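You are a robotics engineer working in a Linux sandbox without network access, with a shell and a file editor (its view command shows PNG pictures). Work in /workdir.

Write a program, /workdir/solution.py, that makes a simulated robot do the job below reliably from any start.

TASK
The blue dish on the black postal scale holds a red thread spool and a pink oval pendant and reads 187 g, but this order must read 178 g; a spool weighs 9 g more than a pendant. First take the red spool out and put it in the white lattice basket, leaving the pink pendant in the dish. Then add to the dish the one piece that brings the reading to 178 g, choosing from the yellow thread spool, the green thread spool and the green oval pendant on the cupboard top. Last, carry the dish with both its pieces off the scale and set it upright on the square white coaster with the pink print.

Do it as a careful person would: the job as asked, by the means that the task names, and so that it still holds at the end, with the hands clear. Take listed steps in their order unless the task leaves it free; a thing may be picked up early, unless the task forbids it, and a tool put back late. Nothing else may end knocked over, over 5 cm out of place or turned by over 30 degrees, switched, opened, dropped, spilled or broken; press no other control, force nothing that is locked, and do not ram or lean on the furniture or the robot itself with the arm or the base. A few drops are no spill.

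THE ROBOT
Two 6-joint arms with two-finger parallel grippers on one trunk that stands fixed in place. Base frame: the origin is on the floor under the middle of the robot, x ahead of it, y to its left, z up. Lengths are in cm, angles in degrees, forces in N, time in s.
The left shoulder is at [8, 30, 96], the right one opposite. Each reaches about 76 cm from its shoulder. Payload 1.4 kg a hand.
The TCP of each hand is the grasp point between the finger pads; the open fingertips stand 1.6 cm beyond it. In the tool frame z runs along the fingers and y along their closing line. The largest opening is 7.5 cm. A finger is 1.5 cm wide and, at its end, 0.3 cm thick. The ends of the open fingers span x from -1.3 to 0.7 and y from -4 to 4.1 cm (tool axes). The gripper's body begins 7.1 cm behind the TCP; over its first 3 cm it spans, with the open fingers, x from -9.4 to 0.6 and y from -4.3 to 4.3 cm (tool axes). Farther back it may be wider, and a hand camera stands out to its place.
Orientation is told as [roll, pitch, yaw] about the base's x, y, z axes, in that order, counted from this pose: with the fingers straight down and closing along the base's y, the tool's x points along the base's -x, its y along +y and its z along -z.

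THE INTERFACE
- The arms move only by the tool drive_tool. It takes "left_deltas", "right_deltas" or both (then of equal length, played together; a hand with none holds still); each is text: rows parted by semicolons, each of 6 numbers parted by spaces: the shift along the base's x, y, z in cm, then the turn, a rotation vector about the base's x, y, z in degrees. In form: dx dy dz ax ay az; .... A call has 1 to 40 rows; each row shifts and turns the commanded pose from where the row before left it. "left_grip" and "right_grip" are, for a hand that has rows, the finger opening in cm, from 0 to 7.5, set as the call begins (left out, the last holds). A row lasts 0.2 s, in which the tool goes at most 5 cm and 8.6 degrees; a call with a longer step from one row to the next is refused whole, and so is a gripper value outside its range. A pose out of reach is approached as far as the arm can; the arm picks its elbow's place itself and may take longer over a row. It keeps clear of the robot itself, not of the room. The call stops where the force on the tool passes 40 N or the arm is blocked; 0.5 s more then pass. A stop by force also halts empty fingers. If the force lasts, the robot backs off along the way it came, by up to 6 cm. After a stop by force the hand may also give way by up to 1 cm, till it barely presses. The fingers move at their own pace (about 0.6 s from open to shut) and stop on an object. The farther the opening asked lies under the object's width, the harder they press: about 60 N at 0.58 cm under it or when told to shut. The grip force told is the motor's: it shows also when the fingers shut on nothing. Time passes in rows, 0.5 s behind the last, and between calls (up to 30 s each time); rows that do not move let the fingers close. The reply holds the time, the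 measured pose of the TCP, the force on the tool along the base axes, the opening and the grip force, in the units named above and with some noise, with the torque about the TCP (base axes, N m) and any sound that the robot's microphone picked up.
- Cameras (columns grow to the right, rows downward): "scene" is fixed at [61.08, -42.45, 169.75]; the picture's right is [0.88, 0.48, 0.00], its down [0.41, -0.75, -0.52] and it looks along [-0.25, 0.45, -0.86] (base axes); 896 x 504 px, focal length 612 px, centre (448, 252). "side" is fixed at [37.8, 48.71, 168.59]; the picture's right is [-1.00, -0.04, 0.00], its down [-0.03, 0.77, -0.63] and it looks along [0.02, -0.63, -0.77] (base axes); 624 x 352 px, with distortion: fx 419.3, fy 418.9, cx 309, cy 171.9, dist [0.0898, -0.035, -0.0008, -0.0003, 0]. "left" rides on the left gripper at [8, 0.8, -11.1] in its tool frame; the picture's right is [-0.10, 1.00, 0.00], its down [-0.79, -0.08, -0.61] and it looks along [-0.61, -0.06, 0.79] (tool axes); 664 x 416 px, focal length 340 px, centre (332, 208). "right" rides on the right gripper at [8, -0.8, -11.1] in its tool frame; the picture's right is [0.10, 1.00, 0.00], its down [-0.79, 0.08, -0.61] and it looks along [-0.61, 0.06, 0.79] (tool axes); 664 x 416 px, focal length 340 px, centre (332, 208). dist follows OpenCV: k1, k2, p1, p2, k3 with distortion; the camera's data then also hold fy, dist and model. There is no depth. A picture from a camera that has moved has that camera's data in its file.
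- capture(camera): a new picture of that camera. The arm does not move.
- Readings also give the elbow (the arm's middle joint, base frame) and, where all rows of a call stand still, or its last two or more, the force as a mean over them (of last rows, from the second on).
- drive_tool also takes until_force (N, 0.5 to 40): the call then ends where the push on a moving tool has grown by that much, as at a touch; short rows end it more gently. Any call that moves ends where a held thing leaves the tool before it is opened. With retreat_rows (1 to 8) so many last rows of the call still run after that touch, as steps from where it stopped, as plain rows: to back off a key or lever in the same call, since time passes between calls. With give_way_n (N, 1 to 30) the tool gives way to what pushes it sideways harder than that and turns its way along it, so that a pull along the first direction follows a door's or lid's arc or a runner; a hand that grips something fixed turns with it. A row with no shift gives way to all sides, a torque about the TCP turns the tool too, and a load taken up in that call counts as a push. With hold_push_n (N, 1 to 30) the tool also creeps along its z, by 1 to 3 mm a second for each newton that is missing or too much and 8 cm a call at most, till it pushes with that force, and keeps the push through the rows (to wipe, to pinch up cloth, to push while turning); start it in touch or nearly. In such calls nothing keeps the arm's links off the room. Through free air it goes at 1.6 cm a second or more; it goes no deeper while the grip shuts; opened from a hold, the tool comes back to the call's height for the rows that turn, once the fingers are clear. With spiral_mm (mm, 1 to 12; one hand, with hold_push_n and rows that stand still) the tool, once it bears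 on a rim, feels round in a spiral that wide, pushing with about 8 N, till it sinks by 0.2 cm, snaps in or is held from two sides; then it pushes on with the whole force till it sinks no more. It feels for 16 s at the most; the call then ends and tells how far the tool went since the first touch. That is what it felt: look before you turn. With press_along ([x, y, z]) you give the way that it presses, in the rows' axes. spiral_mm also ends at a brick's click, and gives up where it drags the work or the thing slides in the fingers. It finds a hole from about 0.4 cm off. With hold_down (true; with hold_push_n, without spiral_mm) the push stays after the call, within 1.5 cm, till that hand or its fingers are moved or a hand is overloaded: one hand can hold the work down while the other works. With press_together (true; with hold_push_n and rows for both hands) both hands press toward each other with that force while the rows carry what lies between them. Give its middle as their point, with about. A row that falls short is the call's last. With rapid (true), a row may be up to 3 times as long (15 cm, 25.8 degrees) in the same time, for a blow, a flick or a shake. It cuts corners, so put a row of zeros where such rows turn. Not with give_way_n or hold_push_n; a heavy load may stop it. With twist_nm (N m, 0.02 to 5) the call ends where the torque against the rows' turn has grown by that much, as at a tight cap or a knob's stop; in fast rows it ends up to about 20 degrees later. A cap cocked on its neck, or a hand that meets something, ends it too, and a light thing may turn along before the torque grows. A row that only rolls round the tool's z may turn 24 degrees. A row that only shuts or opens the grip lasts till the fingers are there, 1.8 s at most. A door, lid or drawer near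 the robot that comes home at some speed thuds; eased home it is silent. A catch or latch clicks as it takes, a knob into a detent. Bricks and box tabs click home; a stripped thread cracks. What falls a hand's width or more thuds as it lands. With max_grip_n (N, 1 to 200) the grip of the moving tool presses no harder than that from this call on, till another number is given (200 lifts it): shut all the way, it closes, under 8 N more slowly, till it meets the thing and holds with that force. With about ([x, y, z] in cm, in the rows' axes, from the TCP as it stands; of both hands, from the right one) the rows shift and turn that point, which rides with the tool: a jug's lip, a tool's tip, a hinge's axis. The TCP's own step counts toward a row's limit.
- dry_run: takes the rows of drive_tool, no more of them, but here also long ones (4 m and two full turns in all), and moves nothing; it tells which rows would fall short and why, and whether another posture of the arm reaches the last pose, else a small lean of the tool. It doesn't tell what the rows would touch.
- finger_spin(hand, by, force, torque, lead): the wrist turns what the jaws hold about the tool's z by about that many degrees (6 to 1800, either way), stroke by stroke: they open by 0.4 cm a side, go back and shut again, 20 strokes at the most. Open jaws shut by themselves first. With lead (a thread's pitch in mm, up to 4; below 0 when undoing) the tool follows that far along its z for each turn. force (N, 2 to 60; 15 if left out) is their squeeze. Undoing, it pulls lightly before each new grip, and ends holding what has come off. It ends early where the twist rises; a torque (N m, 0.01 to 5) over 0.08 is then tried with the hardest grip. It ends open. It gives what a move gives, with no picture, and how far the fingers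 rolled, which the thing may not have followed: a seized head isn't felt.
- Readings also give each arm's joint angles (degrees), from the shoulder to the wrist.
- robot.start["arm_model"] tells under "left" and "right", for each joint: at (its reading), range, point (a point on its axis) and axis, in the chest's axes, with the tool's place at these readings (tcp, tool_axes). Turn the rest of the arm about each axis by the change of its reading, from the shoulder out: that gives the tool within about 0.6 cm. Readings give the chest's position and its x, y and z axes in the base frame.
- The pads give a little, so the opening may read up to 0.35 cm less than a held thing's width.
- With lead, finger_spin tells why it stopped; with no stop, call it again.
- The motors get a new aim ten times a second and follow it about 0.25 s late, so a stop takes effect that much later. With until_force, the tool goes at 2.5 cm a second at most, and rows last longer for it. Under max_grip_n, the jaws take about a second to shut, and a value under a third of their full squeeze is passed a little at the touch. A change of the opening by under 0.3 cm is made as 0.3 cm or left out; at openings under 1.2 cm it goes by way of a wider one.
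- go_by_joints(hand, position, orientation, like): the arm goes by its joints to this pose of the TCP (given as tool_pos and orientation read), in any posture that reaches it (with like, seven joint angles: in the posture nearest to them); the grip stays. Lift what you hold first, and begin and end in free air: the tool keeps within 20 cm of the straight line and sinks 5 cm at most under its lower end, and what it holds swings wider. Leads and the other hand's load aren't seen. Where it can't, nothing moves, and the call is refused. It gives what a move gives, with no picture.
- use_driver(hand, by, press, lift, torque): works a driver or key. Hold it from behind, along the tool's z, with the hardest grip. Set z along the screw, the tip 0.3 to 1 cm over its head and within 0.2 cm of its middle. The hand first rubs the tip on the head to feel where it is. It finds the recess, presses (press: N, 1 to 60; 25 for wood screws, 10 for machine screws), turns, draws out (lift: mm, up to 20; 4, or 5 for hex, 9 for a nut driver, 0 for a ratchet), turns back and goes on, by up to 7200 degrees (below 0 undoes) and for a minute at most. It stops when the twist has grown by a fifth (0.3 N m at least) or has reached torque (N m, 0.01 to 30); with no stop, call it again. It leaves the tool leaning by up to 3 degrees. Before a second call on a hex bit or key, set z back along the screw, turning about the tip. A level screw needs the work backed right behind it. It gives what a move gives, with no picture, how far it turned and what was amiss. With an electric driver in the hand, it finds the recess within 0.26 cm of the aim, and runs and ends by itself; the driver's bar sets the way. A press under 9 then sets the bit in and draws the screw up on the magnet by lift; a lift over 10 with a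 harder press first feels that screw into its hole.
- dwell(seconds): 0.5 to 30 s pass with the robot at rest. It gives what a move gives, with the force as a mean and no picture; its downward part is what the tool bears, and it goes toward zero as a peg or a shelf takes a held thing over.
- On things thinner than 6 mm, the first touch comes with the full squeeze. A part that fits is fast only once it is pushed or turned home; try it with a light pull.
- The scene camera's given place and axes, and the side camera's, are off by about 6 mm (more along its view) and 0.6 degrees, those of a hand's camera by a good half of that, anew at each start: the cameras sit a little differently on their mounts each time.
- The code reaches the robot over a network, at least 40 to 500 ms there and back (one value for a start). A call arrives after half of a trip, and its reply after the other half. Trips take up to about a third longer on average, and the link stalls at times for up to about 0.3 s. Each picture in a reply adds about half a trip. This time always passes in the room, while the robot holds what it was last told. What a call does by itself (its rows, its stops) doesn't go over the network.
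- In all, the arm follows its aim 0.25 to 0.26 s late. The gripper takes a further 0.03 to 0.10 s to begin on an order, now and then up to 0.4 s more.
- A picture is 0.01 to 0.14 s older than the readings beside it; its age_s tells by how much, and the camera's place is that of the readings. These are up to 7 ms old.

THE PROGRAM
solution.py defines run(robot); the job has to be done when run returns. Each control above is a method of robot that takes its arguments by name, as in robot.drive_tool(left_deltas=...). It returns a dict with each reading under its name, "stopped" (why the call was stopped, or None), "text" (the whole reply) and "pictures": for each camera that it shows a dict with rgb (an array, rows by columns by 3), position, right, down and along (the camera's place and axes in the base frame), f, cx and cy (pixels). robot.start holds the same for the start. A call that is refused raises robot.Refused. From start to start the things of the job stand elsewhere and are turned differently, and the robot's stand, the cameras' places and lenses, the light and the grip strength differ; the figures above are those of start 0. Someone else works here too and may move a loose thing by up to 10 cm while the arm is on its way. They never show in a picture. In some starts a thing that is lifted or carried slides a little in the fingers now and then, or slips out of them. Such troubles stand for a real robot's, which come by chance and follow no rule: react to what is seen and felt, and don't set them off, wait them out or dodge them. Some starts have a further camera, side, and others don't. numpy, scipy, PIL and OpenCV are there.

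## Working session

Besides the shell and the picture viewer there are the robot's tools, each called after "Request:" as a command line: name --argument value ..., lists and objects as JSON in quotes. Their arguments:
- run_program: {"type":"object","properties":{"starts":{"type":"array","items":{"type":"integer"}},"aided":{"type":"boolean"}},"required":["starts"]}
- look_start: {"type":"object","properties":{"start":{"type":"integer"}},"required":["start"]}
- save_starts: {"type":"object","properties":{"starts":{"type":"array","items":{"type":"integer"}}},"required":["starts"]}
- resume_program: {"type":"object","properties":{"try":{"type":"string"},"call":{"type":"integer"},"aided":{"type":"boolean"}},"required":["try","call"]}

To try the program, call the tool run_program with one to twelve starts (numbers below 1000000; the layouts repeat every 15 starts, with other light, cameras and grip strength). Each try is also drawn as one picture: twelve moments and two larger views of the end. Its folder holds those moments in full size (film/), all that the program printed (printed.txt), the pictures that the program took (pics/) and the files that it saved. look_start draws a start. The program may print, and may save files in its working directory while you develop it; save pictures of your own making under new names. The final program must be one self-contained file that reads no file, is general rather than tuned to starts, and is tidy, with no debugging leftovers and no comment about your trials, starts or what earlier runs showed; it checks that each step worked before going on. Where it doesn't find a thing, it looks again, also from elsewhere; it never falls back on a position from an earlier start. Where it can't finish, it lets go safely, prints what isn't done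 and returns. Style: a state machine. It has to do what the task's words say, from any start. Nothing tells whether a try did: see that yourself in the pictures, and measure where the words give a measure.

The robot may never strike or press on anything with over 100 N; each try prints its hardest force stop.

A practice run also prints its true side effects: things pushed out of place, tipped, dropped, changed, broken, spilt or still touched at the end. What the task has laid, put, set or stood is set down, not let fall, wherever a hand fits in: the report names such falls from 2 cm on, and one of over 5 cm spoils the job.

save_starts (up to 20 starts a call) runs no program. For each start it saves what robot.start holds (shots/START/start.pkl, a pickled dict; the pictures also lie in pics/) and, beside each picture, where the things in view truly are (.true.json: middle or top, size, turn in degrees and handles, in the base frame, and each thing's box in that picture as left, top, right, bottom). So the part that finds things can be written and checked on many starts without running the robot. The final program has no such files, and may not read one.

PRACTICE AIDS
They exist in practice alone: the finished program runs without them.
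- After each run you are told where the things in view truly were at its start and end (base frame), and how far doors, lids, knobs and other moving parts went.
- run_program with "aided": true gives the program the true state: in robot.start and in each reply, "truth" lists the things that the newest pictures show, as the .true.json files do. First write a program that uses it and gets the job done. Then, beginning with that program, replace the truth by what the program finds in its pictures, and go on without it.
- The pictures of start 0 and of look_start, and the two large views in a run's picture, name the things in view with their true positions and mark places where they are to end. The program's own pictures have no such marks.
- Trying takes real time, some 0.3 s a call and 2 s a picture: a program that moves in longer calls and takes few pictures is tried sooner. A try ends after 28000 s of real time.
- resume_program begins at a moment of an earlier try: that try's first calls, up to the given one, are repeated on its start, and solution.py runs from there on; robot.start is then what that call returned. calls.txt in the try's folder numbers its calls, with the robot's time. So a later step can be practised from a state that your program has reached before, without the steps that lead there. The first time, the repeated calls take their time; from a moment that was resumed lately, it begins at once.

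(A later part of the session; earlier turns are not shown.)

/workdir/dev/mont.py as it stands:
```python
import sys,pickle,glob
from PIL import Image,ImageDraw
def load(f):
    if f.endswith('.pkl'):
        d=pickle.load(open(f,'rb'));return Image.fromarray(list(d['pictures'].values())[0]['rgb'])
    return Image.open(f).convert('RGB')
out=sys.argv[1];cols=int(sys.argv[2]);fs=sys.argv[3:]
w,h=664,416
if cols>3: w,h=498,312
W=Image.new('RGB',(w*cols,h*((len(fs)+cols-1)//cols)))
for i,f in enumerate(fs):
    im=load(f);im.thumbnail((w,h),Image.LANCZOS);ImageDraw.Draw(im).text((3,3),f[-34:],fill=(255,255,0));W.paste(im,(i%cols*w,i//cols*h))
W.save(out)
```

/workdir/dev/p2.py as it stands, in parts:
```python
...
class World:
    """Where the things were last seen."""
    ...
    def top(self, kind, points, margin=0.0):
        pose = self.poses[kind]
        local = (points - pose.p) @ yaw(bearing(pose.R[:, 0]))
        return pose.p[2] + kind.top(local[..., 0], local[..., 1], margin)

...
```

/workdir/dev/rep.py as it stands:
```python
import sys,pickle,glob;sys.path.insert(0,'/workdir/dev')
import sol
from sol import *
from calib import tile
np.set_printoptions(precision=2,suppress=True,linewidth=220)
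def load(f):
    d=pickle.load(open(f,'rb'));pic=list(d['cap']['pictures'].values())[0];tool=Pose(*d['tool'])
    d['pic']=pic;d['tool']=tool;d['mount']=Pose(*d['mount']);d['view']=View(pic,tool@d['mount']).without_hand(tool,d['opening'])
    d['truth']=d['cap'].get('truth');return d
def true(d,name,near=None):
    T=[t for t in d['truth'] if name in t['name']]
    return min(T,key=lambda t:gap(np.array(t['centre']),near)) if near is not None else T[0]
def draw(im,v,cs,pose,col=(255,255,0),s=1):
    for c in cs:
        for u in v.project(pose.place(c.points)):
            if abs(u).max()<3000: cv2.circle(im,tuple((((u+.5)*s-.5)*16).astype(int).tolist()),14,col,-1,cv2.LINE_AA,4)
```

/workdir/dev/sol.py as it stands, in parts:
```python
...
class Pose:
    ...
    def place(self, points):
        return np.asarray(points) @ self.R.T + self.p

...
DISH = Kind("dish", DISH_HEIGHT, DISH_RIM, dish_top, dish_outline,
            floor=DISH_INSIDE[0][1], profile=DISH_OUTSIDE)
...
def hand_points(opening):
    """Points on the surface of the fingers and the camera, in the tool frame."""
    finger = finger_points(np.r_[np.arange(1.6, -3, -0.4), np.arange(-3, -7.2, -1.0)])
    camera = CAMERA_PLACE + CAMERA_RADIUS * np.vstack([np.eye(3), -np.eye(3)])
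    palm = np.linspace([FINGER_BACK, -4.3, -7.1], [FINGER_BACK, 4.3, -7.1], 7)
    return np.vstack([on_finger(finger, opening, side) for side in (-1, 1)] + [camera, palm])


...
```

```bash
cd /workdir && cat > dev/lg.sh <<'E'
#!/bin/sh
# lg.sh RUN : the log without drive lines (except stops)
grep -v '^#[0-9]* t' /workdir/runs/$1/log.txt | grep -v '^#[0-9]* capture' | grep -v '   twist' | cut -c1-170
grep 'stopped' /workdir/runs/$1/log.txt | cut -c1-260
E
chmod +x dev/lg.sh; dev/lg.sh 006_start1
```

```text
== survey the red spool in the basket cpu 0.5
   fit scale [56.46 -2.5  84.77] lean 0.3 share 0.97 shown 1.00 err [ 0.66 -1.5  -0.23] true tilt 0
   fit coaster [66.12 14.18 84.98] lean 0.0 share 1.00 shown 1.00 err [ 0.52 -1.22 -0.02] true tilt 0
   fit basket [ 53.35 -21.32  86.28] lean 0.2 share 1.00 shown 1.00 err [ 1.36 -0.32  1.28] true tilt 0
   fit dish [58.68 -1.61 87.88] lean 0.6 share 0.99 shown 1.00 err [ 1.09 -0.58  1.13] true tilt 0
== choose the red spool in the basket cpu 1.2
== check the red spool in the basket cpu 1.2
   fit basket [ 51.36 -20.76  84.95] lean 1.1 share 1.00 shown 1.00 err [-0.63  0.18 -0.05] true tilt 0
   fit purple tape [ 50.37 -17.78  85.3 ] lean 0.4 share 0.72 shown 1.00 err [-0.42 -0.08 -0.  ] true tilt 0
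   fit pink tape [ 52.23 -23.56  85.23] lean 1.0 share 0.94 shown 1.00 err [-0.56 -0.06 -0.02] true tilt 0
== approach the red spool in the basket cpu 1.4
   plan grasp [57.87 -2.38 90.94] heading 28 az 28 lean 36
   fit dish [57.28 -1.18 86.49] lean 1.3 share 1.00 shown 0.66 err [-0.28 -0.22 -0.26] true tilt 0
   NOFIT red spool 1 [57.45 -1.51 87.15] share 0.17 shown 0.64
   NOFIT red spool 6 [55.87 -1.03 88.65] share 0.56 shown 0.39
   NOFIT red spool 1 [57.26 -1.66 87.48] share 0.15 shown 0.66
!! Setback("the red spool isn't where it was")
== recover the red spool in the basket cpu 1.7
== survey the red spool in the basket cpu 1.7
   fit scale [56.46 -2.5  84.77] lean 0.3 share 0.97 shown 1.00 err [ 0.65 -1.5  -0.23] true tilt 0
   fit coaster [66.12 14.19 85.02] lean 0.0 share 1.00 shown 1.00 err [ 0.52 -1.21  0.02] true tilt 0
   fit basket [ 53.34 -21.33  86.26] lean 0.2 share 1.00 shown 1.00 err [ 1.35 -0.34  1.26] true tilt 0
   fit dish [58.64 -1.63 87.82] lean 0.5 share 0.99 shown 1.00 err [ 1.06 -0.61  1.07] true tilt 0
== choose the red spool in the basket cpu 2.3
== check the red spool in the basket cpu 2.3
   fit basket [ 51.6  -21.35  85.34] lean 0.9 share 0.98 shown 0.98 err [-0.43 -0.32  0.34] true tilt 0
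   fit purple tape [ 50.41 -18.03  85.29] lean 0.3 share 0.69 shown 1.00 err [-0.38 -0.33 -0.01] true tilt 0
   fit pink tape [ 51.42 -17.49  85.3 ] lean 0.3 share 0.69 shown 1.00 err [-1.38  6.    0.05] true tilt 0
== search the red spool in the basket cpu 2.5
   fit red spool [56.52 -3.42 87.14] lean 0.1 share 0.80 shown 0.68 err [-0.68 -0.62 -0.01] true tilt 0
== choose the red spool in the basket cpu 2.6
== check the red spool in the basket cpu 2.6
   fit basket [ 51.49 -21.33  85.08] lean 0.2 share 0.93 shown 0.97 err [-0.52 -0.33  0.08] true tilt 0
   fit purple tape [ 50.42 -18.11  85.29] lean 0.4 share 0.72 shown 1.00 err [-0.37 -0.41 -0.01] true tilt 0
   fit pink tape [ 51.44 -17.72  85.32] lean 0.9 share 0.78 shown 1.00 err [-1.35  5.76  0.07] true tilt 0
== approach the red spool in the basket cpu 2.9
   plan grasp [56.07 -3.65 90.97] heading 28 az 28 lean 32
   fit dish [57.16 -1.4  86.39] lean 1.3 share 0.96 shown 0.79 err [-0.38 -0.41 -0.36] true tilt 0
   fit red spool [57.09 -3.22 87.17] lean 0.3 share 0.84 shown 0.77 err [-0.11 -0.4   0.02] true tilt 0
   plan grasp [56.6  -3.47 90.96] heading 28 az 28 lean 36
== take the red spool in the basket cpu 3.1
   lowered, off [-0.02  0.07 -0.04] 0.6deg
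   fit dish [57.76 -1.19 86.89] lean 0.6 share 0.89 shown 0.88 err [ 0.15 -0.16  0.14] true tilt 0
   fit red spool [57.26 -3.08 87.2 ] lean 1.2 share 0.65 shown 0.67 err [ 0.03 -0.31  0.05] true tilt 0
   lowered, off [ 0.14  0.12 -0.44] 0.2deg
   fit dish [57.72 -1.16 86.86] lean 0.8 share 0.85 shown 0.59 err [ 0.13 -0.2   0.01] true tilt 1
   fit red spool [57.08 -3.32 87.24] lean 0.6 share 0.76 shown 0.52 err [-0.04 -0.43 -0.01] true tilt 1
== approach the red spool in the basket cpu 3.3
   plan grasp [56.59 -3.58 91.02] heading 28 az 28 lean 36
   fit dish [57.52 -1.75 86.64] lean 0.2 share 0.93 shown 0.68 err [ 0.02 -0.64 -0.11] true tilt 0
   NOFIT red spool 1 [57.13 -3.52 87.23] share 0.90 shown 0.42
   NOFIT red spool 6
   NOFIT red spool 1 [57.   -3.63 87.29] share 0.93 shown 0.42
!! Setback("the red spool isn't where it was")
== recover the red spool in the basket cpu 3.6
== survey the red spool in the basket cpu 3.6
   fit scale [56.46 -2.5  84.78] lean 0.4 share 0.97 shown 1.00 err [ 0.66 -1.5  -0.22] true tilt 0
   fit coaster [66.11 14.19 85.02] lean 0.1 share 1.00 shown 1.00 err [ 0.51 -1.21  0.02] true tilt 0
   fit basket [ 53.33 -21.36  86.22] lean 0.2 share 1.00 shown 1.00 err [ 1.34 -0.37  1.22] true tilt 0
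   fit dish [58.62 -1.64 88.  ] lean 0.6 share 0.98 shown 1.00 err [ 1.14 -0.52  1.25] true tilt 0
== choose the red spool in the basket cpu 4.2
== check the red spool in the basket cpu 4.2
   fit basket [ 51.61 -21.21  85.36] lean 1.1 share 1.00 shown 0.98 err [-0.44 -0.18  0.36] true tilt 0
   fit purple tape [ 50.4  -17.85  85.29] lean 0.4 share 0.72 shown 1.00 err [-0.39 -0.15 -0.01] true tilt 0
   fit pink tape [ 52.24 -23.63  85.29] lean 0.4 share 0.75 shown 1.00 err [-0.56 -0.13  0.04] true tilt 0
== search the red spool in the basket cpu 4.5
   fit red spool [56.44 -3.49 87.15] lean 0.2 share 0.84 shown 0.69 err [-0.66 -0.5   0.  ] true tilt 0
== choose the red spool in the basket cpu 4.6
== check the red spool in the basket cpu 4.6
   fit basket [ 51.49 -21.3   85.08] lean 0.3 share 0.98 shown 0.96 err [-0.53 -0.29  0.08] true tilt 0
   fit purple tape [ 50.43 -18.05  85.29] lean 0.4 share 0.75 shown 1.00 err [-0.36 -0.34 -0.01] true tilt 0
   fit pink tape [ 52.2  -23.82  85.29] lean 0.7 share 0.86 shown 1.00 err [-0.59 -0.32  0.04] true tilt 0
== approach the red spool in the basket cpu 4.9
   plan grasp [55.98 -3.73 90.98] heading 28 az 28 lean 32
   fit dish [57.03 -1.53 86.49] lean 1.2 share 0.97 shown 0.79 err [-0.43 -0.45 -0.26] true tilt 0
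   fit red spool [56.91 -3.35 87.19] lean 0.5 share 0.83 shown 0.79 err [-0.18 -0.36  0.04] true tilt 0
   plan grasp [56.46 -3.58 91.01] heading 28 az 28 lean 32
== take the red spool in the basket cpu 5.1
   lowered, off [ 0.07 -0.02 -0.55] 0.2deg
   fit dish [57.48 -1.52 86.79] lean 0.8 share 0.87 shown 0.86 err [ 0.01 -0.4   0.04] true tilt 0
   fit red spool [57.08 -3.29 87.19] lean 1.1 share 0.71 shown 0.70 err [-0.04 -0.32  0.04] true tilt 0
   lowered, off [ 0.1   0.1  -0.49] 0.2deg
   fit dish [57.54 -1.24 86.85] lean 0.7 share 1.00 shown 0.59 err [ 0.12 -0.06 -0.  ] true tilt 1
   fit red spool [56.94 -3.42 87.27] lean 1.1 share 0.71 shown 0.56 err [-0.1  -0.35  0.02] true tilt 1
== approach the red spool in the basket cpu 5.4
   plan grasp [56.45 -3.68 91.06] heading 28 az 28 lean 36
   fit dish [57.47 -1.65 86.68] lean 1.3 share 0.96 shown 0.79 err [ 0.07 -0.39 -0.07] true tilt 0
   fit red spool [56.95 -3.4  87.28] lean 1.0 share 0.83 shown 0.74 err [-0.04 -0.34  0.13] true tilt 0
   plan grasp [56.46 -3.66 91.07] heading 28 az 28 lean 36
== take the red spool in the basket cpu 5.6
   lowered, off [-0.01  0.02  0.04] 0.2deg
   fit dish [57.36 -1.39 86.82] lean 0.9 share 0.92 shown 0.88 err [-0.03 -0.23  0.07] true tilt 0
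   fit red spool [56.87 -3.46 87.3 ] lean 0.8 share 0.75 shown 0.70 err [-0.15 -0.39  0.15] true tilt 0
   lowered, off [-0.09  0.11 -0.08] 0.5deg
   fit dish [57.66 -1.51 86.88] lean 0.4 share 0.91 shown 0.60 err [ 0.25 -0.3   0.13] true tilt 0
   fit red spool [56.85 -3.76 87.31] lean 0.4 share 0.84 shown 0.52 err [-0.17 -0.67  0.16] true tilt 0
   fit red spool [56.66 -3.36 90.07] lean 0.6 share 0.70 shown 0.77 err [-0.15 -0.58  0.12] true tilt 1
== carry the red spool in the basket cpu 6.0
   plan release [ 53.41 -20.13  88.86] heading -2 az 12 lean 35 held [1.68 0.01 3.18] [ 9.78 34.03 30.47] foot [2.43 1.15 0.3 ]
   fit red spool [ 52.8  -20.58  93.04] lean 0.1 share 0.69 shown 0.71 err [-0.2  -0.29 -0.01] true tilt 1
   fit basket [ 52.2  -21.14  84.84] lean 0.5 share 0.96 shown 0.59 err [ 0.22 -0.11 -0.16] true tilt 0
   NOFIT purple tape 5 [ 51.07 -17.89  85.29] share 1.00 shown 0.53
   NOFIT pink tape 5 [ 52.95 -23.74  85.28] share 1.00 shown 0.56
   plan release [ 54.23 -19.87  88.86] heading -2 az 12 lean 35 held [ 1.67 -0.    3.18] [ 9.62 33.84 30.5 ] foot [2.42 1.17 0.3 ]
== set_down the red spool in the basket cpu 7.4
   lowered, off [-0.04  0.01 -0.06] 0.3deg
   fit red spool [ 53.7  -20.33  90.9 ] lean 0.3 share 0.67 shown 0.71 err [-0.31 -0.03  0.15] true tilt 1
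   fit basket [ 52.21 -20.82  84.98] lean 0.8 share 0.88 shown 0.89 err [ 0.17  0.2  -0.02] true tilt 0
   fit purple tape [ 50.88 -17.61  85.29] lean 0.4 share 0.77 shown 0.72 err [ 0.07  0.08 -0.01] true tilt 0
   fit pink tape [ 52.72 -23.44  85.29] lean 0.4 share 0.85 shown 0.75 err [-0.08  0.06  0.04] true tilt 0
   plan release [ 54.07 -19.66  88.88] heading -2 az 12 lean 34 held [1.66 0.01 3.2 ] [ 9.4  33.6  30.56] foot [2.41 1.07 0.3 ]
   lowered, off [-0.07  0.01  0.13] 0.2deg
   lowered, off [0.17 0.09 0.06] 0.6deg
== check the red spool in the basket cpu 8.0
   fit basket [ 52.01 -21.06  85.45] lean 1.3 share 0.99 shown 1.00 err [-0.45 -0.2   0.45] true tilt 0
== choose the green pendant in the dish cpu 8.1
== check the green pendant in the dish cpu 8.1
   fit dish [56.55 -2.78 86.35] lean 2.0 share 0.93 shown 1.00 err [-0.46 -0.46 -0.4 ] true tilt 0
   fit pink pendant [58.46 -1.65 87.12] lean 0.6 share 0.83 shown 1.00 err [-0.04  0.25 -0.13] true tilt 0
== search the green pendant in the dish cpu 8.3
   fit green pendant [46.26 14.37 84.98] lean 0.0 share 1.00 shown 1.00 err [-1.34  0.87 -0.07] true tilt 0
== choose the green pendant in the dish cpu 8.3
== check the green pendant in the dish cpu 8.3
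   fit dish [56.73 -1.67 86.07] lean 2.8 share 0.98 shown 1.00 err [-0.24  0.63 -0.68] true tilt 0
   fit pink pendant [58.67 -0.65 87.19] lean 0.8 share 0.90 shown 0.88 err [ 0.17  1.25 -0.06] true tilt 0
== approach the green pendant in the dish cpu 8.5
   plan grasp [46.09 14.43 86.66] heading -21 az -21 lean 8
   fit green pendant [47.3  14.47 85.05] lean 0.8 share 1.00 shown 1.00 err [-0.3   0.97  0.  ] true tilt 0
   plan grasp [47.14 14.53 86.74] heading -21 az -21 lean 8
== take the green pendant in the dish cpu 8.7
   lowered, off [ 0.06  0.01 -0.15] 0.0deg
   fit green pendant [47.32 14.14 85.08] lean 0.4 share 0.89 shown 1.00 err [-0.28  0.65  0.03] true tilt 0
   lowered, off [ 0.05 -0.03  0.26] 0.4deg
   fit green pendant [47.43 14.11 85.02] lean 0.2 share 0.81 shown 1.00 err [-0.17  0.61 -0.03] true tilt 0
   fit green pendant [47.02 14.35 86.19] lean 1.1 share 0.67 shown 0.92 err [-0.17  0.55  0.04] true tilt 1
== carry the green pendant in the dish cpu 8.9
   plan release [56.5   0.41 89.79] heading -48 az -30 lean 38 held [ 0.1  -0.02  2.04] [ 1.13  8.04 11.66] foot [0.15 1.41 1.32]
   fit green pendant [57.58 -1.35 94.48] lean 33.7 share 0.69 shown 0.90 err [ 0.51  0.55 -0.53] true tilt 33
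   fit dish [57.36 -1.81 86.65] lean 0.1 share 0.99 shown 0.88 err [ 0.26  0.5  -0.1 ] true tilt 0
   fit pink pendant [58.76 -0.79 87.15] lean 0.1 share 0.96 shown 0.68 err [ 0.26  1.11 -0.1 ] true tilt 0
   plan release [55.35 -3.29 89.69] heading -4 az -34 lean 37 held [ 0.1  -0.03  2.03] [ 1.21  7.89 11.65] foot [-0.98 -2.04  1.22]
== carry the green pendant in the dish cpu 9.8
   plan release [55.35 -3.29 89.69] heading -4 az -34 lean 37 held [ 0.1  -0.03  2.03] [ 1.21  7.89 11.65] foot [-0.98 -2.04  1.22]
   fit green pendant [56.86 -3.08 92.72] lean 33.1 share 0.72 shown 0.90 err [ 0.3   0.42 -0.39] true tilt 32
   fit dish [57.37 -1.86 86.86] lean 0.1 share 0.96 shown 0.79 err [0.27 0.44 0.11] true tilt 0
   fit pink pendant [58.72 -0.85 87.17] lean 0.6 share 1.00 shown 0.65 err [ 0.22  1.05 -0.08] true tilt 0
   plan release [55.37 -3.36 89.67] heading -4 az -34 lean 37 held [ 0.1  -0.03  2.02] [ 1.18  7.75 11.66] foot [-0.98 -2.04  1.2 ]
== set_down the green pendant in the dish cpu 10.7
   lowered, off [ 0.1  -0.11  0.03] 0.6deg
   fit green pendant [56.95 -3.09 92.74] lean 30.5 share 0.74 shown 0.90 err [ 0.3   0.4  -0.36] true tilt 30
   fit dish [57.33 -1.83 86.86] lean 0.1 share 0.96 shown 0.80 err [0.24 0.47 0.11] true tilt 0
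   fit pink pendant [58.71 -0.81 87.19] lean 0.4 share 0.97 shown 0.85 err [ 0.2   1.09 -0.06] true tilt 0
   plan release [55.37 -3.33 89.67] heading -4 az -34 lean 37 held [ 0.11 -0.03  2.02] [ 1.16  7.65 11.66] foot [-0.97 -2.04  1.2 ]
   lowered, off [-0.12  0.06  0.27] 0.3deg
   lowered, off [ 0.16 -0.06 -0.09] 0.5deg
== check the green pendant in the dish cpu 11.1
   fit dish [57.08 -1.58 86.75] lean 0.1 share 0.99 shown 1.00 err [0.39 0.83 0.  ] true tilt 0
== choose the dish on the coaster cpu 11.3
== check the dish on the coaster cpu 11.3
   fit coaster [65.79 16.19 85.05] lean 0.4 share 1.00 shown 1.00 err [0.19 0.79 0.05] true tilt 0
== approach the dish on the coaster cpu 11.4
   plan grasp [53.22  2.53 90.6 ] heading 38 az -30 lean 35
   fit dish [57.35 -1.74 86.7 ] lean 0.9 share 0.91 shown 0.63 err [ 0.62  0.68 -0.05] true tilt 0
   plan grasp [53.37  2.56 90.67] heading 38 az -30 lean 28
== take the dish on the coaster cpu 11.6
   lowered, off [-0.01 -0.04  0.1 ] 0.4deg
   fit dish [57.07 -1.65 86.93] lean 0.8 share 0.95 shown 0.93 err [0.38 0.72 0.18] true tilt 0
   lowered, off [0.01 0.07 0.14] 0.4deg
   fit dish [57.09 -1.78 86.84] lean 0.2 share 0.94 shown 0.86 err [0.39 0.62 0.09] true tilt 0
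   fit dish [56.22 -1.37 89.22] lean 0.7 share 0.98 shown 0.72 err [0.35 0.44 0.07] true tilt 1
== carry the dish on the coaster cpu 11.7
!! Setback("the left arm doesn't reach there")
== recover the dish on the coaster cpu 11.8
   lowered, off [0.   0.   0.62] 0.3deg
== survey the dish on the coaster cpu 11.8
   fit scale [56.46 -2.51 84.78] lean 0.3 share 0.88 shown 1.00 err [ 0.66 -1.5  -0.23] true tilt 0
   fit coaster [66.12 14.19 85.06] lean 0.0 share 1.00 shown 1.00 err [ 0.52 -1.21  0.06] true tilt 0
   fit basket [ 53.74 -21.25  86.25] lean 0.1 share 1.00 shown 1.00 err [ 1.35 -0.35  1.25] true tilt 0
   fit dish [57.3  -3.06 87.59] lean 0.7 share 0.99 shown 1.00 err [ 1.01 -0.74  0.84] true tilt 0
== choose the dish on the coaster cpu 12.3
== check the dish on the coaster cpu 12.3
   fit coaster [65.63 15.77 84.81] lean 0.6 share 1.00 shown 1.00 err [ 0.03  0.37 -0.19] true tilt 0
== approach the dish on the coaster cpu 12.4
   plan grasp [53.27  0.75 90.6 ] heading 37 az -32 lean 35
   fit dish [56.96 -1.73 86.8 ] lean 1.2 share 0.99 shown 0.77 err [0.62 0.61 0.05] true tilt 0
   plan grasp [52.97  2.62 90.67] heading 38 az -30 lean 28
== take the dish on the coaster cpu 12.6
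   lowered, off [-0.07 -0.07 -0.45] 0.2deg
   fit dish [56.65 -1.51 86.9 ] lean 0.9 share 0.95 shown 0.92 err [0.38 0.76 0.15] true tilt 0
   lowered, off [-0.06  0.05  0.16] 0.2deg
   fit dish [56.65 -1.77 86.8 ] lean 0.2 share 0.99 shown 0.87 err [0.34 0.53 0.05] true tilt 0
   fit dish [55.83 -1.24 89.46] lean 1.0 share 0.97 shown 0.71 err [0.35 0.6  0.11] true tilt 1
== carry the dish on the coaster cpu 12.7
!! Setback("the left arm doesn't reach there")
== recover the dish on the coaster cpu 12.8
   lowered, off [ 0.01 -0.03  0.51] 0.6deg
== finish the dish on the coaster cpu 12.8
```

```bash
cd /workdir && awk '/== approach the green/,/== recover/' runs/006_start0/log.txt | head -50 | cut -c1-200; grep -h lowered runs/006_start[23]/log.txt
```

```text
== approach the green pendant in the dish cpu 4.6
   plan grasp [39.47 12.44 86.68] heading -28 az -28 lean 8
#48 t58.3 l 7 d [-8.89 10.52  0.46] 18deg -> [39.42 12.13 98.17] F [-1.5, -0.4, -0.4] w 5.4 0.1 {'left_grip': 5.4}  
#49 capture v012_left
   fit scale [50.67 -1.55 84.56] lean 0.5 share 0.99 shown 0.68 err [-0.13 -0.54 -0.44] true tilt 0
   fit green pendant [39.54 11.06 84.98] lean 0.4 share 0.99 shown 1.00 err [-0.16 -0.94 -0.07] true tilt 0
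   plan grasp [39.4  11.17 86.66] heading -39 az -29 lean 8
#50 t59.9 l 3 d [-0.05 -0.94  0.69] 11deg -> [39.45 11.51 98.89] F [-2.5, 1.8, -2.6] w 5.4 0.0   
== take the green pendant in the dish cpu 5.1
#51 t61.9 l 5 d [-0.05 -0.34 -3.  ] 1deg -> [39.38 11.17 95.89] F [4.4, -1.0, 2.4] w 5.4 0.1 {'until_force': 20.0}  
#52 t63.8 l 5 d [ 0.02  0.   -2.94] 0deg -> [39.45 11.07 93.24] F [1.9, -1.6, 1.5] w 5.4 0.1 {'until_force': 20.0}  
#53 t65.0 l 3 d [-0.05  0.1  -1.61] 0deg -> [39.4  11.1  91.78] F [1.9, -1.5, 1.7] w 5.4 0.0 {'until_force': 20.0}  
#54 t66.1 l 2 d [ 0.    0.07 -1.  ] 1deg -> [39.21 11.23 90.85] F [-6.9, 3.1, -2.2] w 5.4 0.0 {'until_force': 20.0}  
#55 t67.0 l 2 d [ 0.19 -0.06 -1.  ] 0deg -> [39.63 11.04 90.13] F [-1.0, 0.3, 2.4] w 5.4 0.0 {'until_force': 20.0}  
   lowered, off [ 0.23 -0.13  0.11] 0.5deg
#56 capture v013_left
   fit green pendant [44.44 11.46 84.96] lean 0.1 share 0.85 shown 0.65 err [-0.46 -0.94 -0.09] true tilt 0
#57 t68.5 l 4 d [-0.  -0.   3.5] 0deg -> [39.35 11.15 92.5 ] F [-2.9, 0.8, -3.5] w 5.4 0.0   
== approach the green pendant in the dish cpu 5.2
   plan grasp [44.3  11.56 86.64] heading -36 az -26 lean 8
#58 t70.0 l 4 d [0.   0.   6.36] 0deg -> [39.44 11.24 99.23] F [-3.9, 1.4, -2.5] w 5.4 0.1   
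#59 t71.2 l 3 d [ 4.86  0.32 -0.37] 4deg -> [44.21 11.31 99.41] F [-10.5, 4.6, -5.6] w 5.4 0.1 {'left_grip': 5.4}  
#60 capture v014_left
   fit scale [50.74 -1.44 84.54] lean 0.4 share 0.99 shown 0.71 err [-0.06 -0.44 -0.46] true tilt 0
   fit green pendant [44.83 11.61 84.98] lean 0.5 share 0.96 shown 1.00 err [-0.08 -0.78 -0.07] true tilt 0
   plan grasp [44.68 11.71 86.66] heading -35 az -25 lean 8
#61 t72.4 l 1 d [ 0.42  0.44 -0.55] 1deg -> [44.69 11.87 98.75] F [-7.6, 2.9, -3.8] w 5.4 0.0   
== take the green pendant in the dish cpu 5.6
#62 t74.3 l 5 d [-0.01 -0.16 -3.  ] 0deg -> [44.85 11.75 95.14] F [5.8, -2.0, 1.0] w 5.4 0.1 {'until_force': 20.0}  
#63 t76.1 l 5 d [-0.17 -0.04 -2.56] 1deg -> [44.68 11.74 92.53] F [7.9, -5.0, 3.0] w 5.4 0.0 {'until_force': 20.0}  
#64 t77.1 l 2 d [ 0.   -0.03 -1.26] 0deg -> [44.48 11.82 91.3 ] F [0.1, -0.2, 0.8] w 5.4 0.0 {'until_force': 20.0}  
#65 t78.1 l 2 d [ 0.2  -0.11 -1.  ] 0deg -> [44.91 11.52 91.03] F [-2.0, 0.9, 0.3] w 5.4 0.2 {'until_force': 20.0}  
#66 t79.3 l 2 d [-0.23  0.19 -1.  ] 1deg -> [44.69 11.76 90.14] F [-6.6, 2.9, 0.2] w 5.4 0.1 {'until_force': 20.0}  
   lowered, off [0.01 0.05 0.12] 0.5deg
#67 capture v015_left
   fit green pendant [44.71 11.54 84.95] lean 0.5 share 0.90 shown 1.00 err [-0.2  -0.85 -0.1 ] true tilt 0
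#68 t80.7 l 3 d [-0.17 -0.12 -1.34] 1deg -> [44.58 11.69 88.98] F [-0.2, 0.9, 1.3] w 5.4 0.1 {'until_force': 20.0}  
#69 t81.7 l 2 d [-0.02 -0.04 -0.74] 0deg -> [44.32 11.68 87.95] F [2.3, -0.9, 1.0] w 5.4 0.0 {'until_force': 20.0}  
#70 t82.5 l 1 d [ 0.24 -0.04 -0.4 ] 1deg -> [44.68 11.64 87.59] F [-3.9, 2.4, 0.3] w 5.4 0.0 {'until_force': 20.0}  
   lowered, off [ 0.12 -0.01  0.1 ] 0.1deg
#71 capture v016_left
   fit green pendant [44.6  11.56 84.92] lean 0.1 share 0.83 shown 1.00 err [-0.3  -0.84 -0.13] true tilt 0
#72 t83.8 l 1 d [0. 0. 0.] 0deg -> [44.69 11.63 87.78] F [-2.6, 1.4, 0.3] w 0.0 42.5 {'left_grip': 0.0}  
#73 t85.1 l 4 d [0.  0.  2.5] 0deg -> [44.49 11.77 89.26] F [-1.3, 1.1, -1.2] w 0.0 42.3   
#74 capture v017_left
!! Setback("the green pendant isn't in the fingers")
== recover the green pendant in the dish cpu 5.8
== approach the green pendant in the dish cpu 6.8
   plan grasp [44.98 11.63 86.38] heading -75 az -25 lean 8
#86 t107.4 l 10 d [-3.81 10.75  0.09] 44deg -> [44.94 11.08 98.2 ] F [5.2, -3.4, 2.8] w 5.4 0.0 {'left_grip': 5.4}  
   lowered, off [ 0.06 -0.1  -0.13] 0.2deg
   lowered, off [-0.03  0.01 -0.27] 0.2deg
   lowered, off [0.   0.04 0.  ] 0.2deg
   lowered, off [-0.67 -0.23  0.38] 0.6deg
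   lowered, off [-0.06  0.    0.19] 0.3deg
   lowered, off [ 0.02  0.03 -0.17] 0.2deg
   lowered, off [ 0.03 -0.02 -0.21] 0.1deg
   lowered, off [-0.15  0.02 -0.89] 2.0deg
   lowered, off [-0.09 -0.15  0.3 ] 0.5deg
   lowered, off [ 0.08 -0.02  0.76] 0.5deg
   lowered, off [ 0.04 -0.05  0.3 ] 0.5deg
   lowered, off [ 0.01 -0.01  0.03] 0.3deg
   lowered, off [-0.1  -0.06 -0.17] 0.6deg
   lowered, off [-0.05  0.06  0.36] 0.3deg
   lowered, off [ 0.03  0.03 -0.05] 0.2deg
   lowered, off [-0.05 -0.13 -0.34] 0.5deg
   lowered, off [-0.06  0.11 -0.51] 0.7deg
   lowered, off [ 0.05 -0.06  0.07] 0.1deg
   lowered, off [0.09 0.05 0.02] 0.6deg
   lowered, off [ 0.07 -0.01  0.14] 0.3deg
   lowered, off [-0.01 -0.02 -0.03] 0.2deg
   lowered, off [0.04 0.06 0.25] 0.2deg
   lowered, off [-0.09  0.04 -0.21] 1.3deg
   lowered, off [0.13 0.34 0.29] 0.2deg
   lowered, off [ 0.05 -0.06  0.09] 0.4deg
   lowered, off [-0.01  0.03  0.02] 0.3deg
   lowered, off [-0.16  0.18  0.12] 0.5deg
   lowered, off [ 0.08 -0.08  0.12] 0.6deg
   lowered, off [0.02 0.06 0.31] 0.1deg
   lowered, off [ 0.17 -0.04 -0.16] 0.5deg
```

```bash
cd /workdir && R=runs/006_start1; grep -n 'capture\|^==' $R/log.txt | head -60 | tr '\n' ' ' | cut -c1-2500; python dev/mont.py /tmp/m.png 3 $R/v00[3-4]*.jpg $R/v00[89]*.jpg $R/v01[0-3]*.jpg
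```

```text
1:== survey the red spool in the basket cpu 0.5 7:#6 capture v001_scene 12:#7 capture v002_side 13:== choose the red spool in the basket cpu 1.2 14:== check the red spool in the basket cpu 1.2 16:#9 capture v003_right 21:== approach the red spool in the basket cpu 1.4 24:#11 capture v004_right 31:== recover the red spool in the basket cpu 1.7 32:== survey the red spool in the basket cpu 1.7 34:#13 capture v005_scene 39:#14 capture v006_side 40:== choose the red spool in the basket cpu 2.3 41:== check the red spool in the basket cpu 2.3 43:#16 capture v007_right 48:== search the red spool in the basket cpu 2.5 50:#18 capture v008_right 52:== choose the red spool in the basket cpu 2.6 53:== check the red spool in the basket cpu 2.6 55:#20 capture v009_right 60:== approach the red spool in the basket cpu 2.9 63:#22 capture v010_right 69:== take the red spool in the basket cpu 3.1 73:#26 capture v011_right 84:#33 capture v012_right 89:== approach the red spool in the basket cpu 3.3 93:#37 capture v013_right 100:== recover the red spool in the basket cpu 3.6 101:== survey the red spool in the basket cpu 3.6 103:#39 capture v014_scene 108:#40 capture v015_side 109:== choose the red spool in the basket cpu 4.2 110:== check the red spool in the basket cpu 4.2 112:#42 capture v016_right 117:== search the red spool in the basket cpu 4.5 119:#44 capture v017_right 121:== choose the red spool in the basket cpu 4.6 122:== check the red spool in the basket cpu 4.6 124:#46 capture v018_right 129:== approach the red spool in the basket cpu 4.9 132:#48 capture v019_right 138:== take the red spool in the basket cpu 5.1 144:#54 capture v020_right 152:#58 capture v021_right 157:== approach the red spool in the basket cpu 5.4 161:#62 capture v022_right 167:== take the red spool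 in the basket cpu 5.6 173:#68 capture v023_right 180:#71 capture v024_right 186:#74 capture v025_right 188:== carry the red spool in the basket cpu 6.0 194:#79 capture v026_right 201:== set_down the red spool in the basket cpu 7.4 207:#84 capture v027_right 226:== check the red spool in the basket cpu 8.0 228:#96 capture v028_right 231:== choose the green pendant in the dish cpu 8.1 232:== check the green pendant in the dish cpu 8.1 234:#98 capture v029_right 238:== search the green pendant in the dish cpu 8.3 
```

View /tmp/m.png

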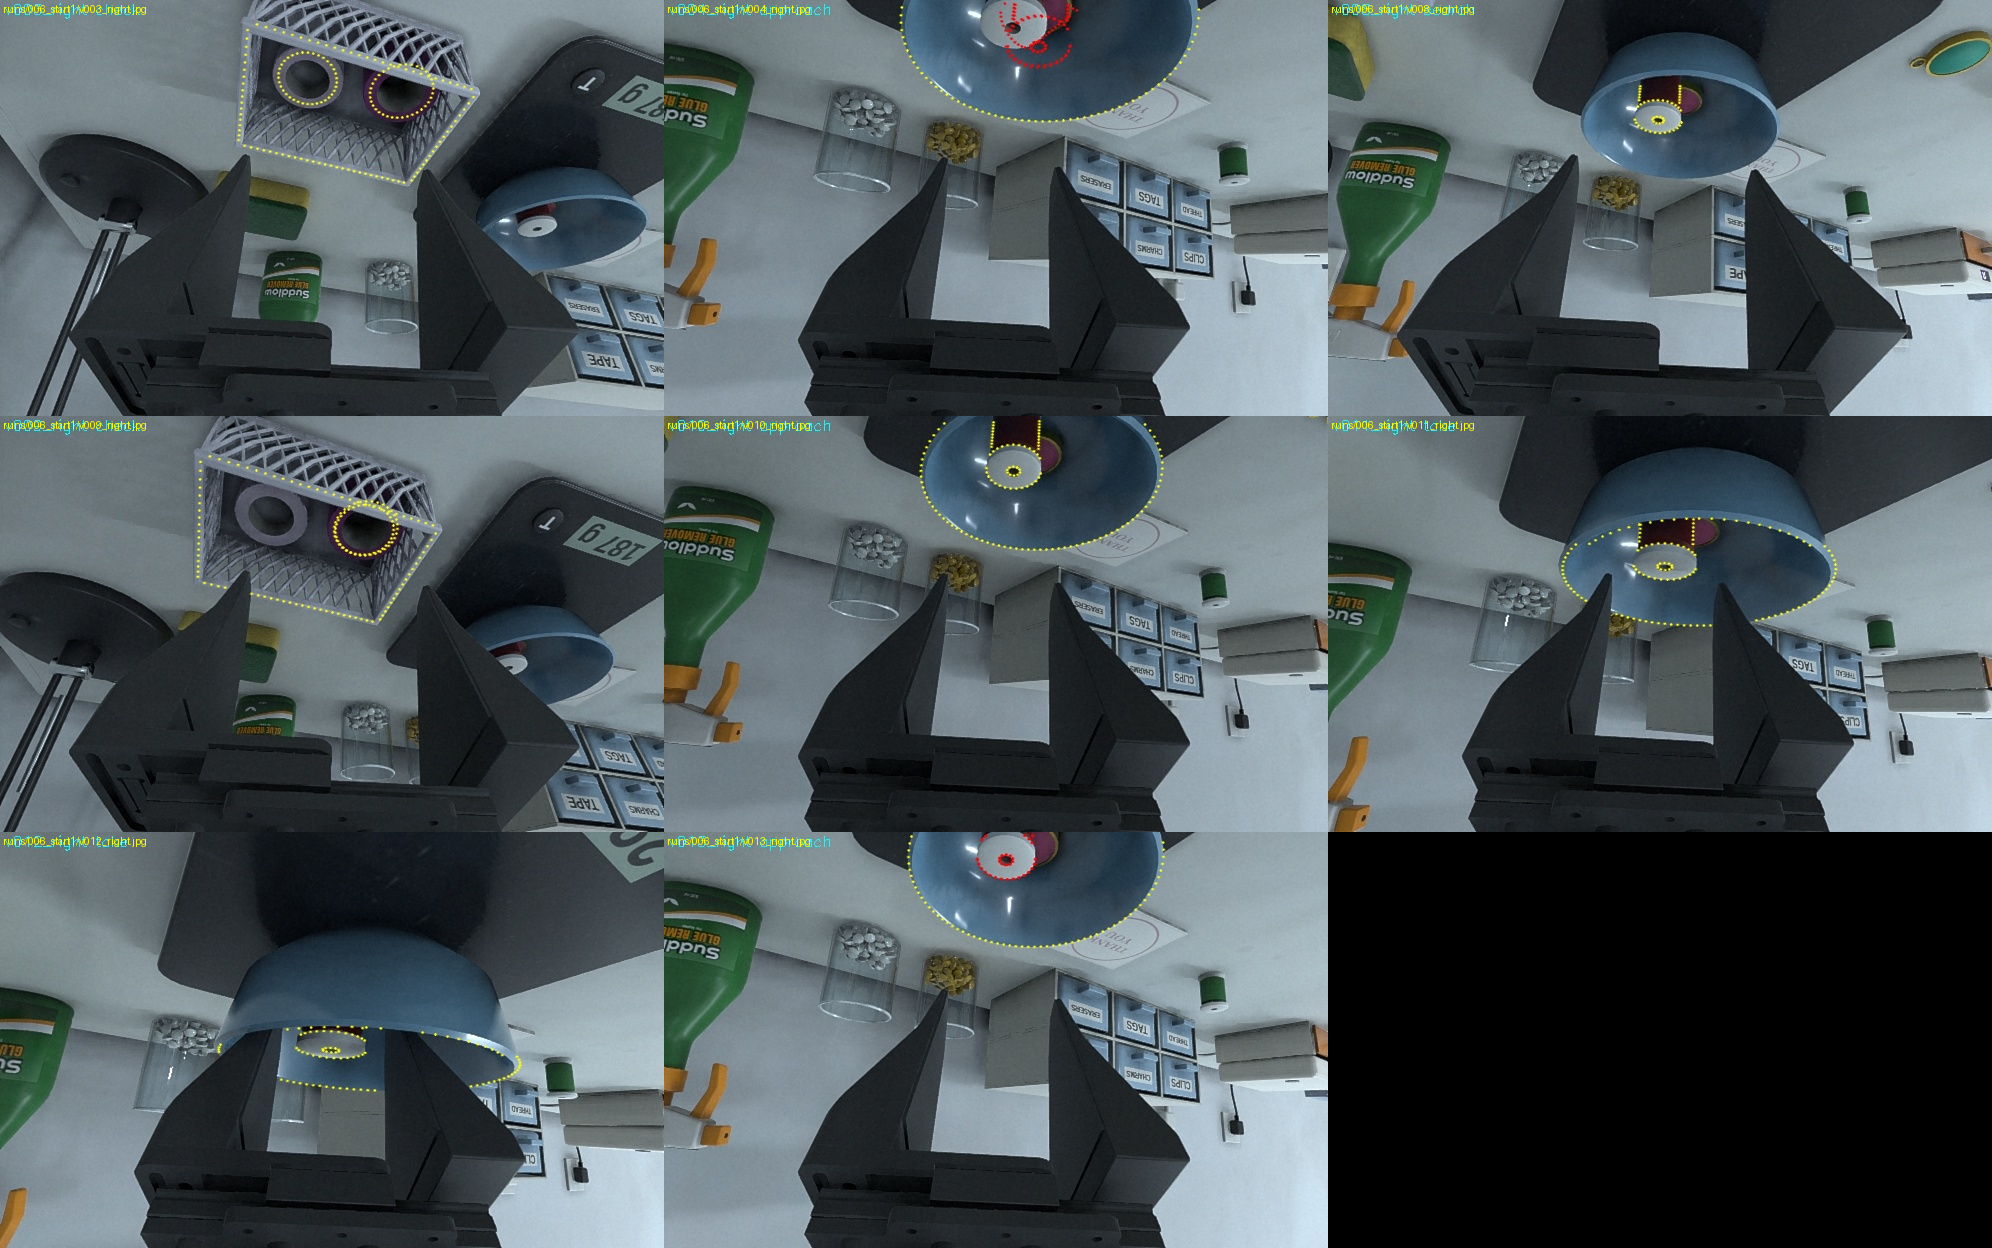

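```bash
cd /workdir && R=runs/006_start1; sed -n '69,92p;138,160p' $R/log.txt | cut -c1-190; cat > dev/t_tmp.py <<'E'
from rep import *
for n in ('v011','v012','v020','v021','v024'):
    d=load(glob.glob('../runs/006_start1/%s*.pkl'%n)[0])
    print(n,[ (t['name'],t['centre'],t['tilt']) for t in d['truth'] if t['name'] in('blue bead dish',) or (t['name']=='thread spool' and t['centre'][1]<5)])
    w=World();w.poses[DISH]=Pose(*d['world']['dish']);h=d['tool'].place(hand_points(d['opening']))
    for m in (0,0.3,0.7,1.0): print('   margin',m,'clear',-(w.top(DISH,h,m)-h[:,2]).max(), hand_points(d['opening'])[(w.top(DISH,h,m)-h[:,2]).argmax()])
E
cd dev; python t_tmp.py
```

```text
== take the red spool in the basket cpu 3.1
#24 t39.0 r 4 d [ 0.    0.18 -1.91] 1deg -> [56.81 -3.33 94.78] F [9.8, 3.2, 1.8] w 4.61 0.1 {'until_force': 20.0}  
#25 t40.1 r 2 d [-0.2  -0.14 -1.  ] 1deg -> [56.58 -3.4  93.51] F [8.0, 2.8, 1.3] w 4.61 0.1 {'until_force': 20.0}  
   lowered, off [-0.02  0.07 -0.04] 0.6deg
#26 capture v011_right
   fit dish [57.76 -1.19 86.89] lean 0.6 share 0.89 shown 0.88 err [ 0.15 -0.16  0.14] true tilt 0
   twist [-1.84 -0.72 -0.01] rise 0.30
   fit red spool [57.26 -3.08 87.2 ] lean 1.2 share 0.65 shown 0.67 err [ 0.03 -0.31  0.05] true tilt 0
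#27 t42.2 r 3 d [ 0.18  0.1  -1.39] 1deg -> [56.74 -3.26 92.35] F [12.3, 6.0, 1.7] w 4.61 0.0 {'until_force': 20.0}  
#28 t43.4 r 2 d [ 0.03 -0.07 -0.83] 1deg -> [56.72 -3.32 91.91] F [-8.3, -4.3, -2.6] w 4.61 0.1 {'until_force': 20.0}  
#29 t44.3 r 1 d [ 0.05 -0.01 -0.61] 0deg -> [56.82 -3.29 91.9 ] F [0.9, 0.1, 1.5] w 4.61 0.0 {'until_force': 20.0}  
#30 t45.3 r 1 d [-0.05 -0.04 -0.6 ] 1deg -> [56.88 -3.3  91.68] F [-2.0, -0.2, 0.0] w 4.61 0.0 {'until_force': 20.0}  
#31 t46.3 r 1 d [-0.11 -0.03 -0.49] 1deg -> [56.79 -3.29 90.98] F [-7.7, -3.7, -1.7] w 4.61 0.0 {'until_force': 20.0}  
#32 t47.3 r 1 d [-0.02 -0.04 -0.4 ] 0deg -> [56.91 -3.21 90.26] F [4.5, 2.3, 1.9] w 4.59 0.1 {'until_force': 20.0}  
   lowered, off [ 0.14  0.12 -0.44] 0.2deg
#33 capture v012_right
   fit dish [57.72 -1.16 86.86] lean 0.8 share 0.85 shown 0.59 err [ 0.13 -0.2   0.01] true tilt 1
   twist [-2.6  -0.54 -0.01] rise 0.26
   fit red spool [57.08 -3.32 87.24] lean 0.6 share 0.76 shown 0.52 err [-0.04 -0.43 -0.01] true tilt 1
#34 t49.6 r 5 d [-0.02  0.05  4.  ] 0deg -> [56.62 -3.32 93.78] F [-1.6, -0.9, -1.1] w 4.61 0.1   
== approach the red spool in the basket cpu 3.3
   plan grasp [56.59 -3.58 91.02] heading 28 az 28 lean 36
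#35 t51.0 r 3 d [0.   0.   3.96] 3deg -> [56.67 -3.37 96.69] F [-1.4, -0.8, -2.9] w 4.61 0.1   
#36 t52.1 r 1 d [-0.08 -0.21  1.05] 2deg -> [56.65 -3.53 99.74] F [6.5, 4.5, 4.0] w 4.61 0.1 {'right_grip': 4.6}  
== take the red spool in the basket cpu 5.1
#50 t73.8 r 3 d [-0.05  0.03 -1.69] 2deg -> [56.54 -3.54 96.53] F [-6.7, -3.1, -2.1] w 4.61 0.0 {'until_force': 20.0}  
#51 t75.2 r 3 d [-0.08 -0.04 -1.42] 2deg -> [56.37 -3.5  95.4 ] F [0.8, 0.1, 1.8] w 4.61 0.0 {'until_force': 20.0}  
#52 t76.4 r 2 d [ 0.09 -0.08 -1.  ] 2deg -> [56.39 -3.56 94.24] F [-1.5, -0.3, 2.2] w 4.61 0.0 {'until_force': 20.0}  
#53 t77.6 r 2 d [ 0.07 -0.02 -1.  ] 1deg -> [56.53 -3.6  93.14] F [-2.8, -1.4, 0.6] w 4.61 0.1 {'until_force': 20.0}  
   lowered, off [ 0.07 -0.02 -0.55] 0.2deg
#54 capture v020_right
   fit dish [57.48 -1.52 86.79] lean 0.8 share 0.87 shown 0.86 err [ 0.01 -0.4   0.04] true tilt 0
   twist [-2.06 -1.21 -0.02] rise 0.30
   fit red spool [57.08 -3.29 87.19] lean 1.1 share 0.71 shown 0.70 err [-0.04 -0.32  0.04] true tilt 0
#55 t79.4 r 2 d [ 0.14  0.07 -1.19] 1deg -> [56.64 -3.43 91.88] F [-12.9, -7.6, -3.6] w 4.61 0.1 {'until_force': 20.0}  
#56 t80.4 r 1 d [-0.01 -0.09 -0.58] 0deg -> [56.57 -3.49 91.1 ] F [2.2, 1.5, 0.8] w 4.61 0.0 {'until_force': 20.0}  
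#57 t81.4 r 1 d [ 0.06 -0.03 -0.4 ] 1deg -> [56.73 -3.42 90.23] F [10.6, 5.0, 2.0] w 4.59 0.1 {'until_force': 20.0}  
   lowered, off [ 0.1   0.1  -0.49] 0.2deg
#58 capture v021_right
   fit dish [57.54 -1.24 86.85] lean 0.7 share 1.00 shown 0.59 err [ 0.12 -0.06 -0.  ] true tilt 1
   twist [-2.38 -0.56 -0.01] rise 0.28
   fit red spool [56.94 -3.42 87.27] lean 1.1 share 0.71 shown 0.56 err [-0.1  -0.35  0.02] true tilt 1
#59 t83.7 r 5 d [-0.01  0.02  4.  ] 0deg -> [56.55 -3.49 94.83] F [-6.1, -2.9, -1.9] w 4.61 0.0   
== approach the red spool in the basket cpu 5.4
   plan grasp [56.45 -3.68 91.06] heading 28 az 28 lean 36
#60 t84.9 r 2 d [0.  0.  2.9] 6deg -> [56.51 -3.67 96.47] F [6.7, 3.9, 1.4] w 4.61 0.0   
#61 t85.9 r 1 d [-0.06 -0.01  1.25] 0deg -> [56.57 -3.67 98.21] F [7.4, 3.2, 2.2] w 4.61 0.0 {'right_grip': 4.6}  
v011 [('thread spool', [57.2, -2.8, 89.3], 0), ('blue bead dish', [57.6, -1.0, 89.3], 0)]
   margin 0 clear 3.2899141128707328 [ 0.7  -3.29 -2.  ]
   margin 0.3 clear 2.8783856923600695 [ 0.7  -3.13 -1.6 ]
   margin 0.7 clear 2.3821046112439603 [ 0.7 -2.9 -0.8]
   margin 1.0 clear 1.900110509127586 [ 0.7  -2.83 -0.4 ]
v012 [('thread spool', [57.1, -2.9, 89.4], 1), ('blue bead dish', [57.6, -1.0, 89.4], 1)]
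   margin 0 clear -0.15108402739200244 [ 0.7  -3.28 -2.  ]
   margin 0.3 clear -0.47422855237583406 [ 0.7  -3.12 -1.6 ]
   margin 0.7 clear -1.1205204648153853 [ 0.7  -2.89 -0.8 ]
   margin 1.0 clear -1.7668160575759657 [ 0.7  -2.75  0.  ]
v020 [('thread spool', [57.1, -3.0, 89.3], 0), ('blue bead dish', [57.5, -1.1, 89.3], 0)]
   margin 0 clear 3.181827930222937 [ 0.7  -3.45 -2.4 ]
   margin 0.3 clear 2.7018871938742137 [ 0.7  -3.13 -1.6 ]
   margin 0.7 clear 2.1191517040182504 [ 0.7 -2.9 -0.8]
   margin 1.0 clear 1.4815125671057814 [ 0.7  -2.83 -0.4 ]
v021 [('thread spool', [57.0, -3.1, 89.4], 1), ('blue bead dish', [57.4, -1.2, 89.4], 1)]
   margin 0 clear 0.2315050977967985 [ 0.7  -3.44 -2.4 ]
   margin 0.3 clear -0.10654646606441531 [ 0.7  -3.28 -2.  ]
   margin 0.7 clear -0.7826495937868572 [ 0.7  -2.96 -1.2 ]
   margin 1.0 clear -1.4280782625723845 [ 0.7  -2.82 -0.4 ]
v024 [('thread spool', [57.0, -3.1, 89.3], 0), ('blue bead dish', [57.4, -1.2, 89.3], 0)]
   margin 0 clear 0.2693182367475515 [ 0.7  -3.29 -2.  ]
   margin 0.3 clear -0.0899916207711442 [ 0.7  -2.97 -1.2 ]
   margin 0.7 clear -0.7862704068347597 [ 0.7  -2.83 -0.4 ]
   margin 1.0 clear -1.358249888555477 [ 0.7  -2.76  0.  ]
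```

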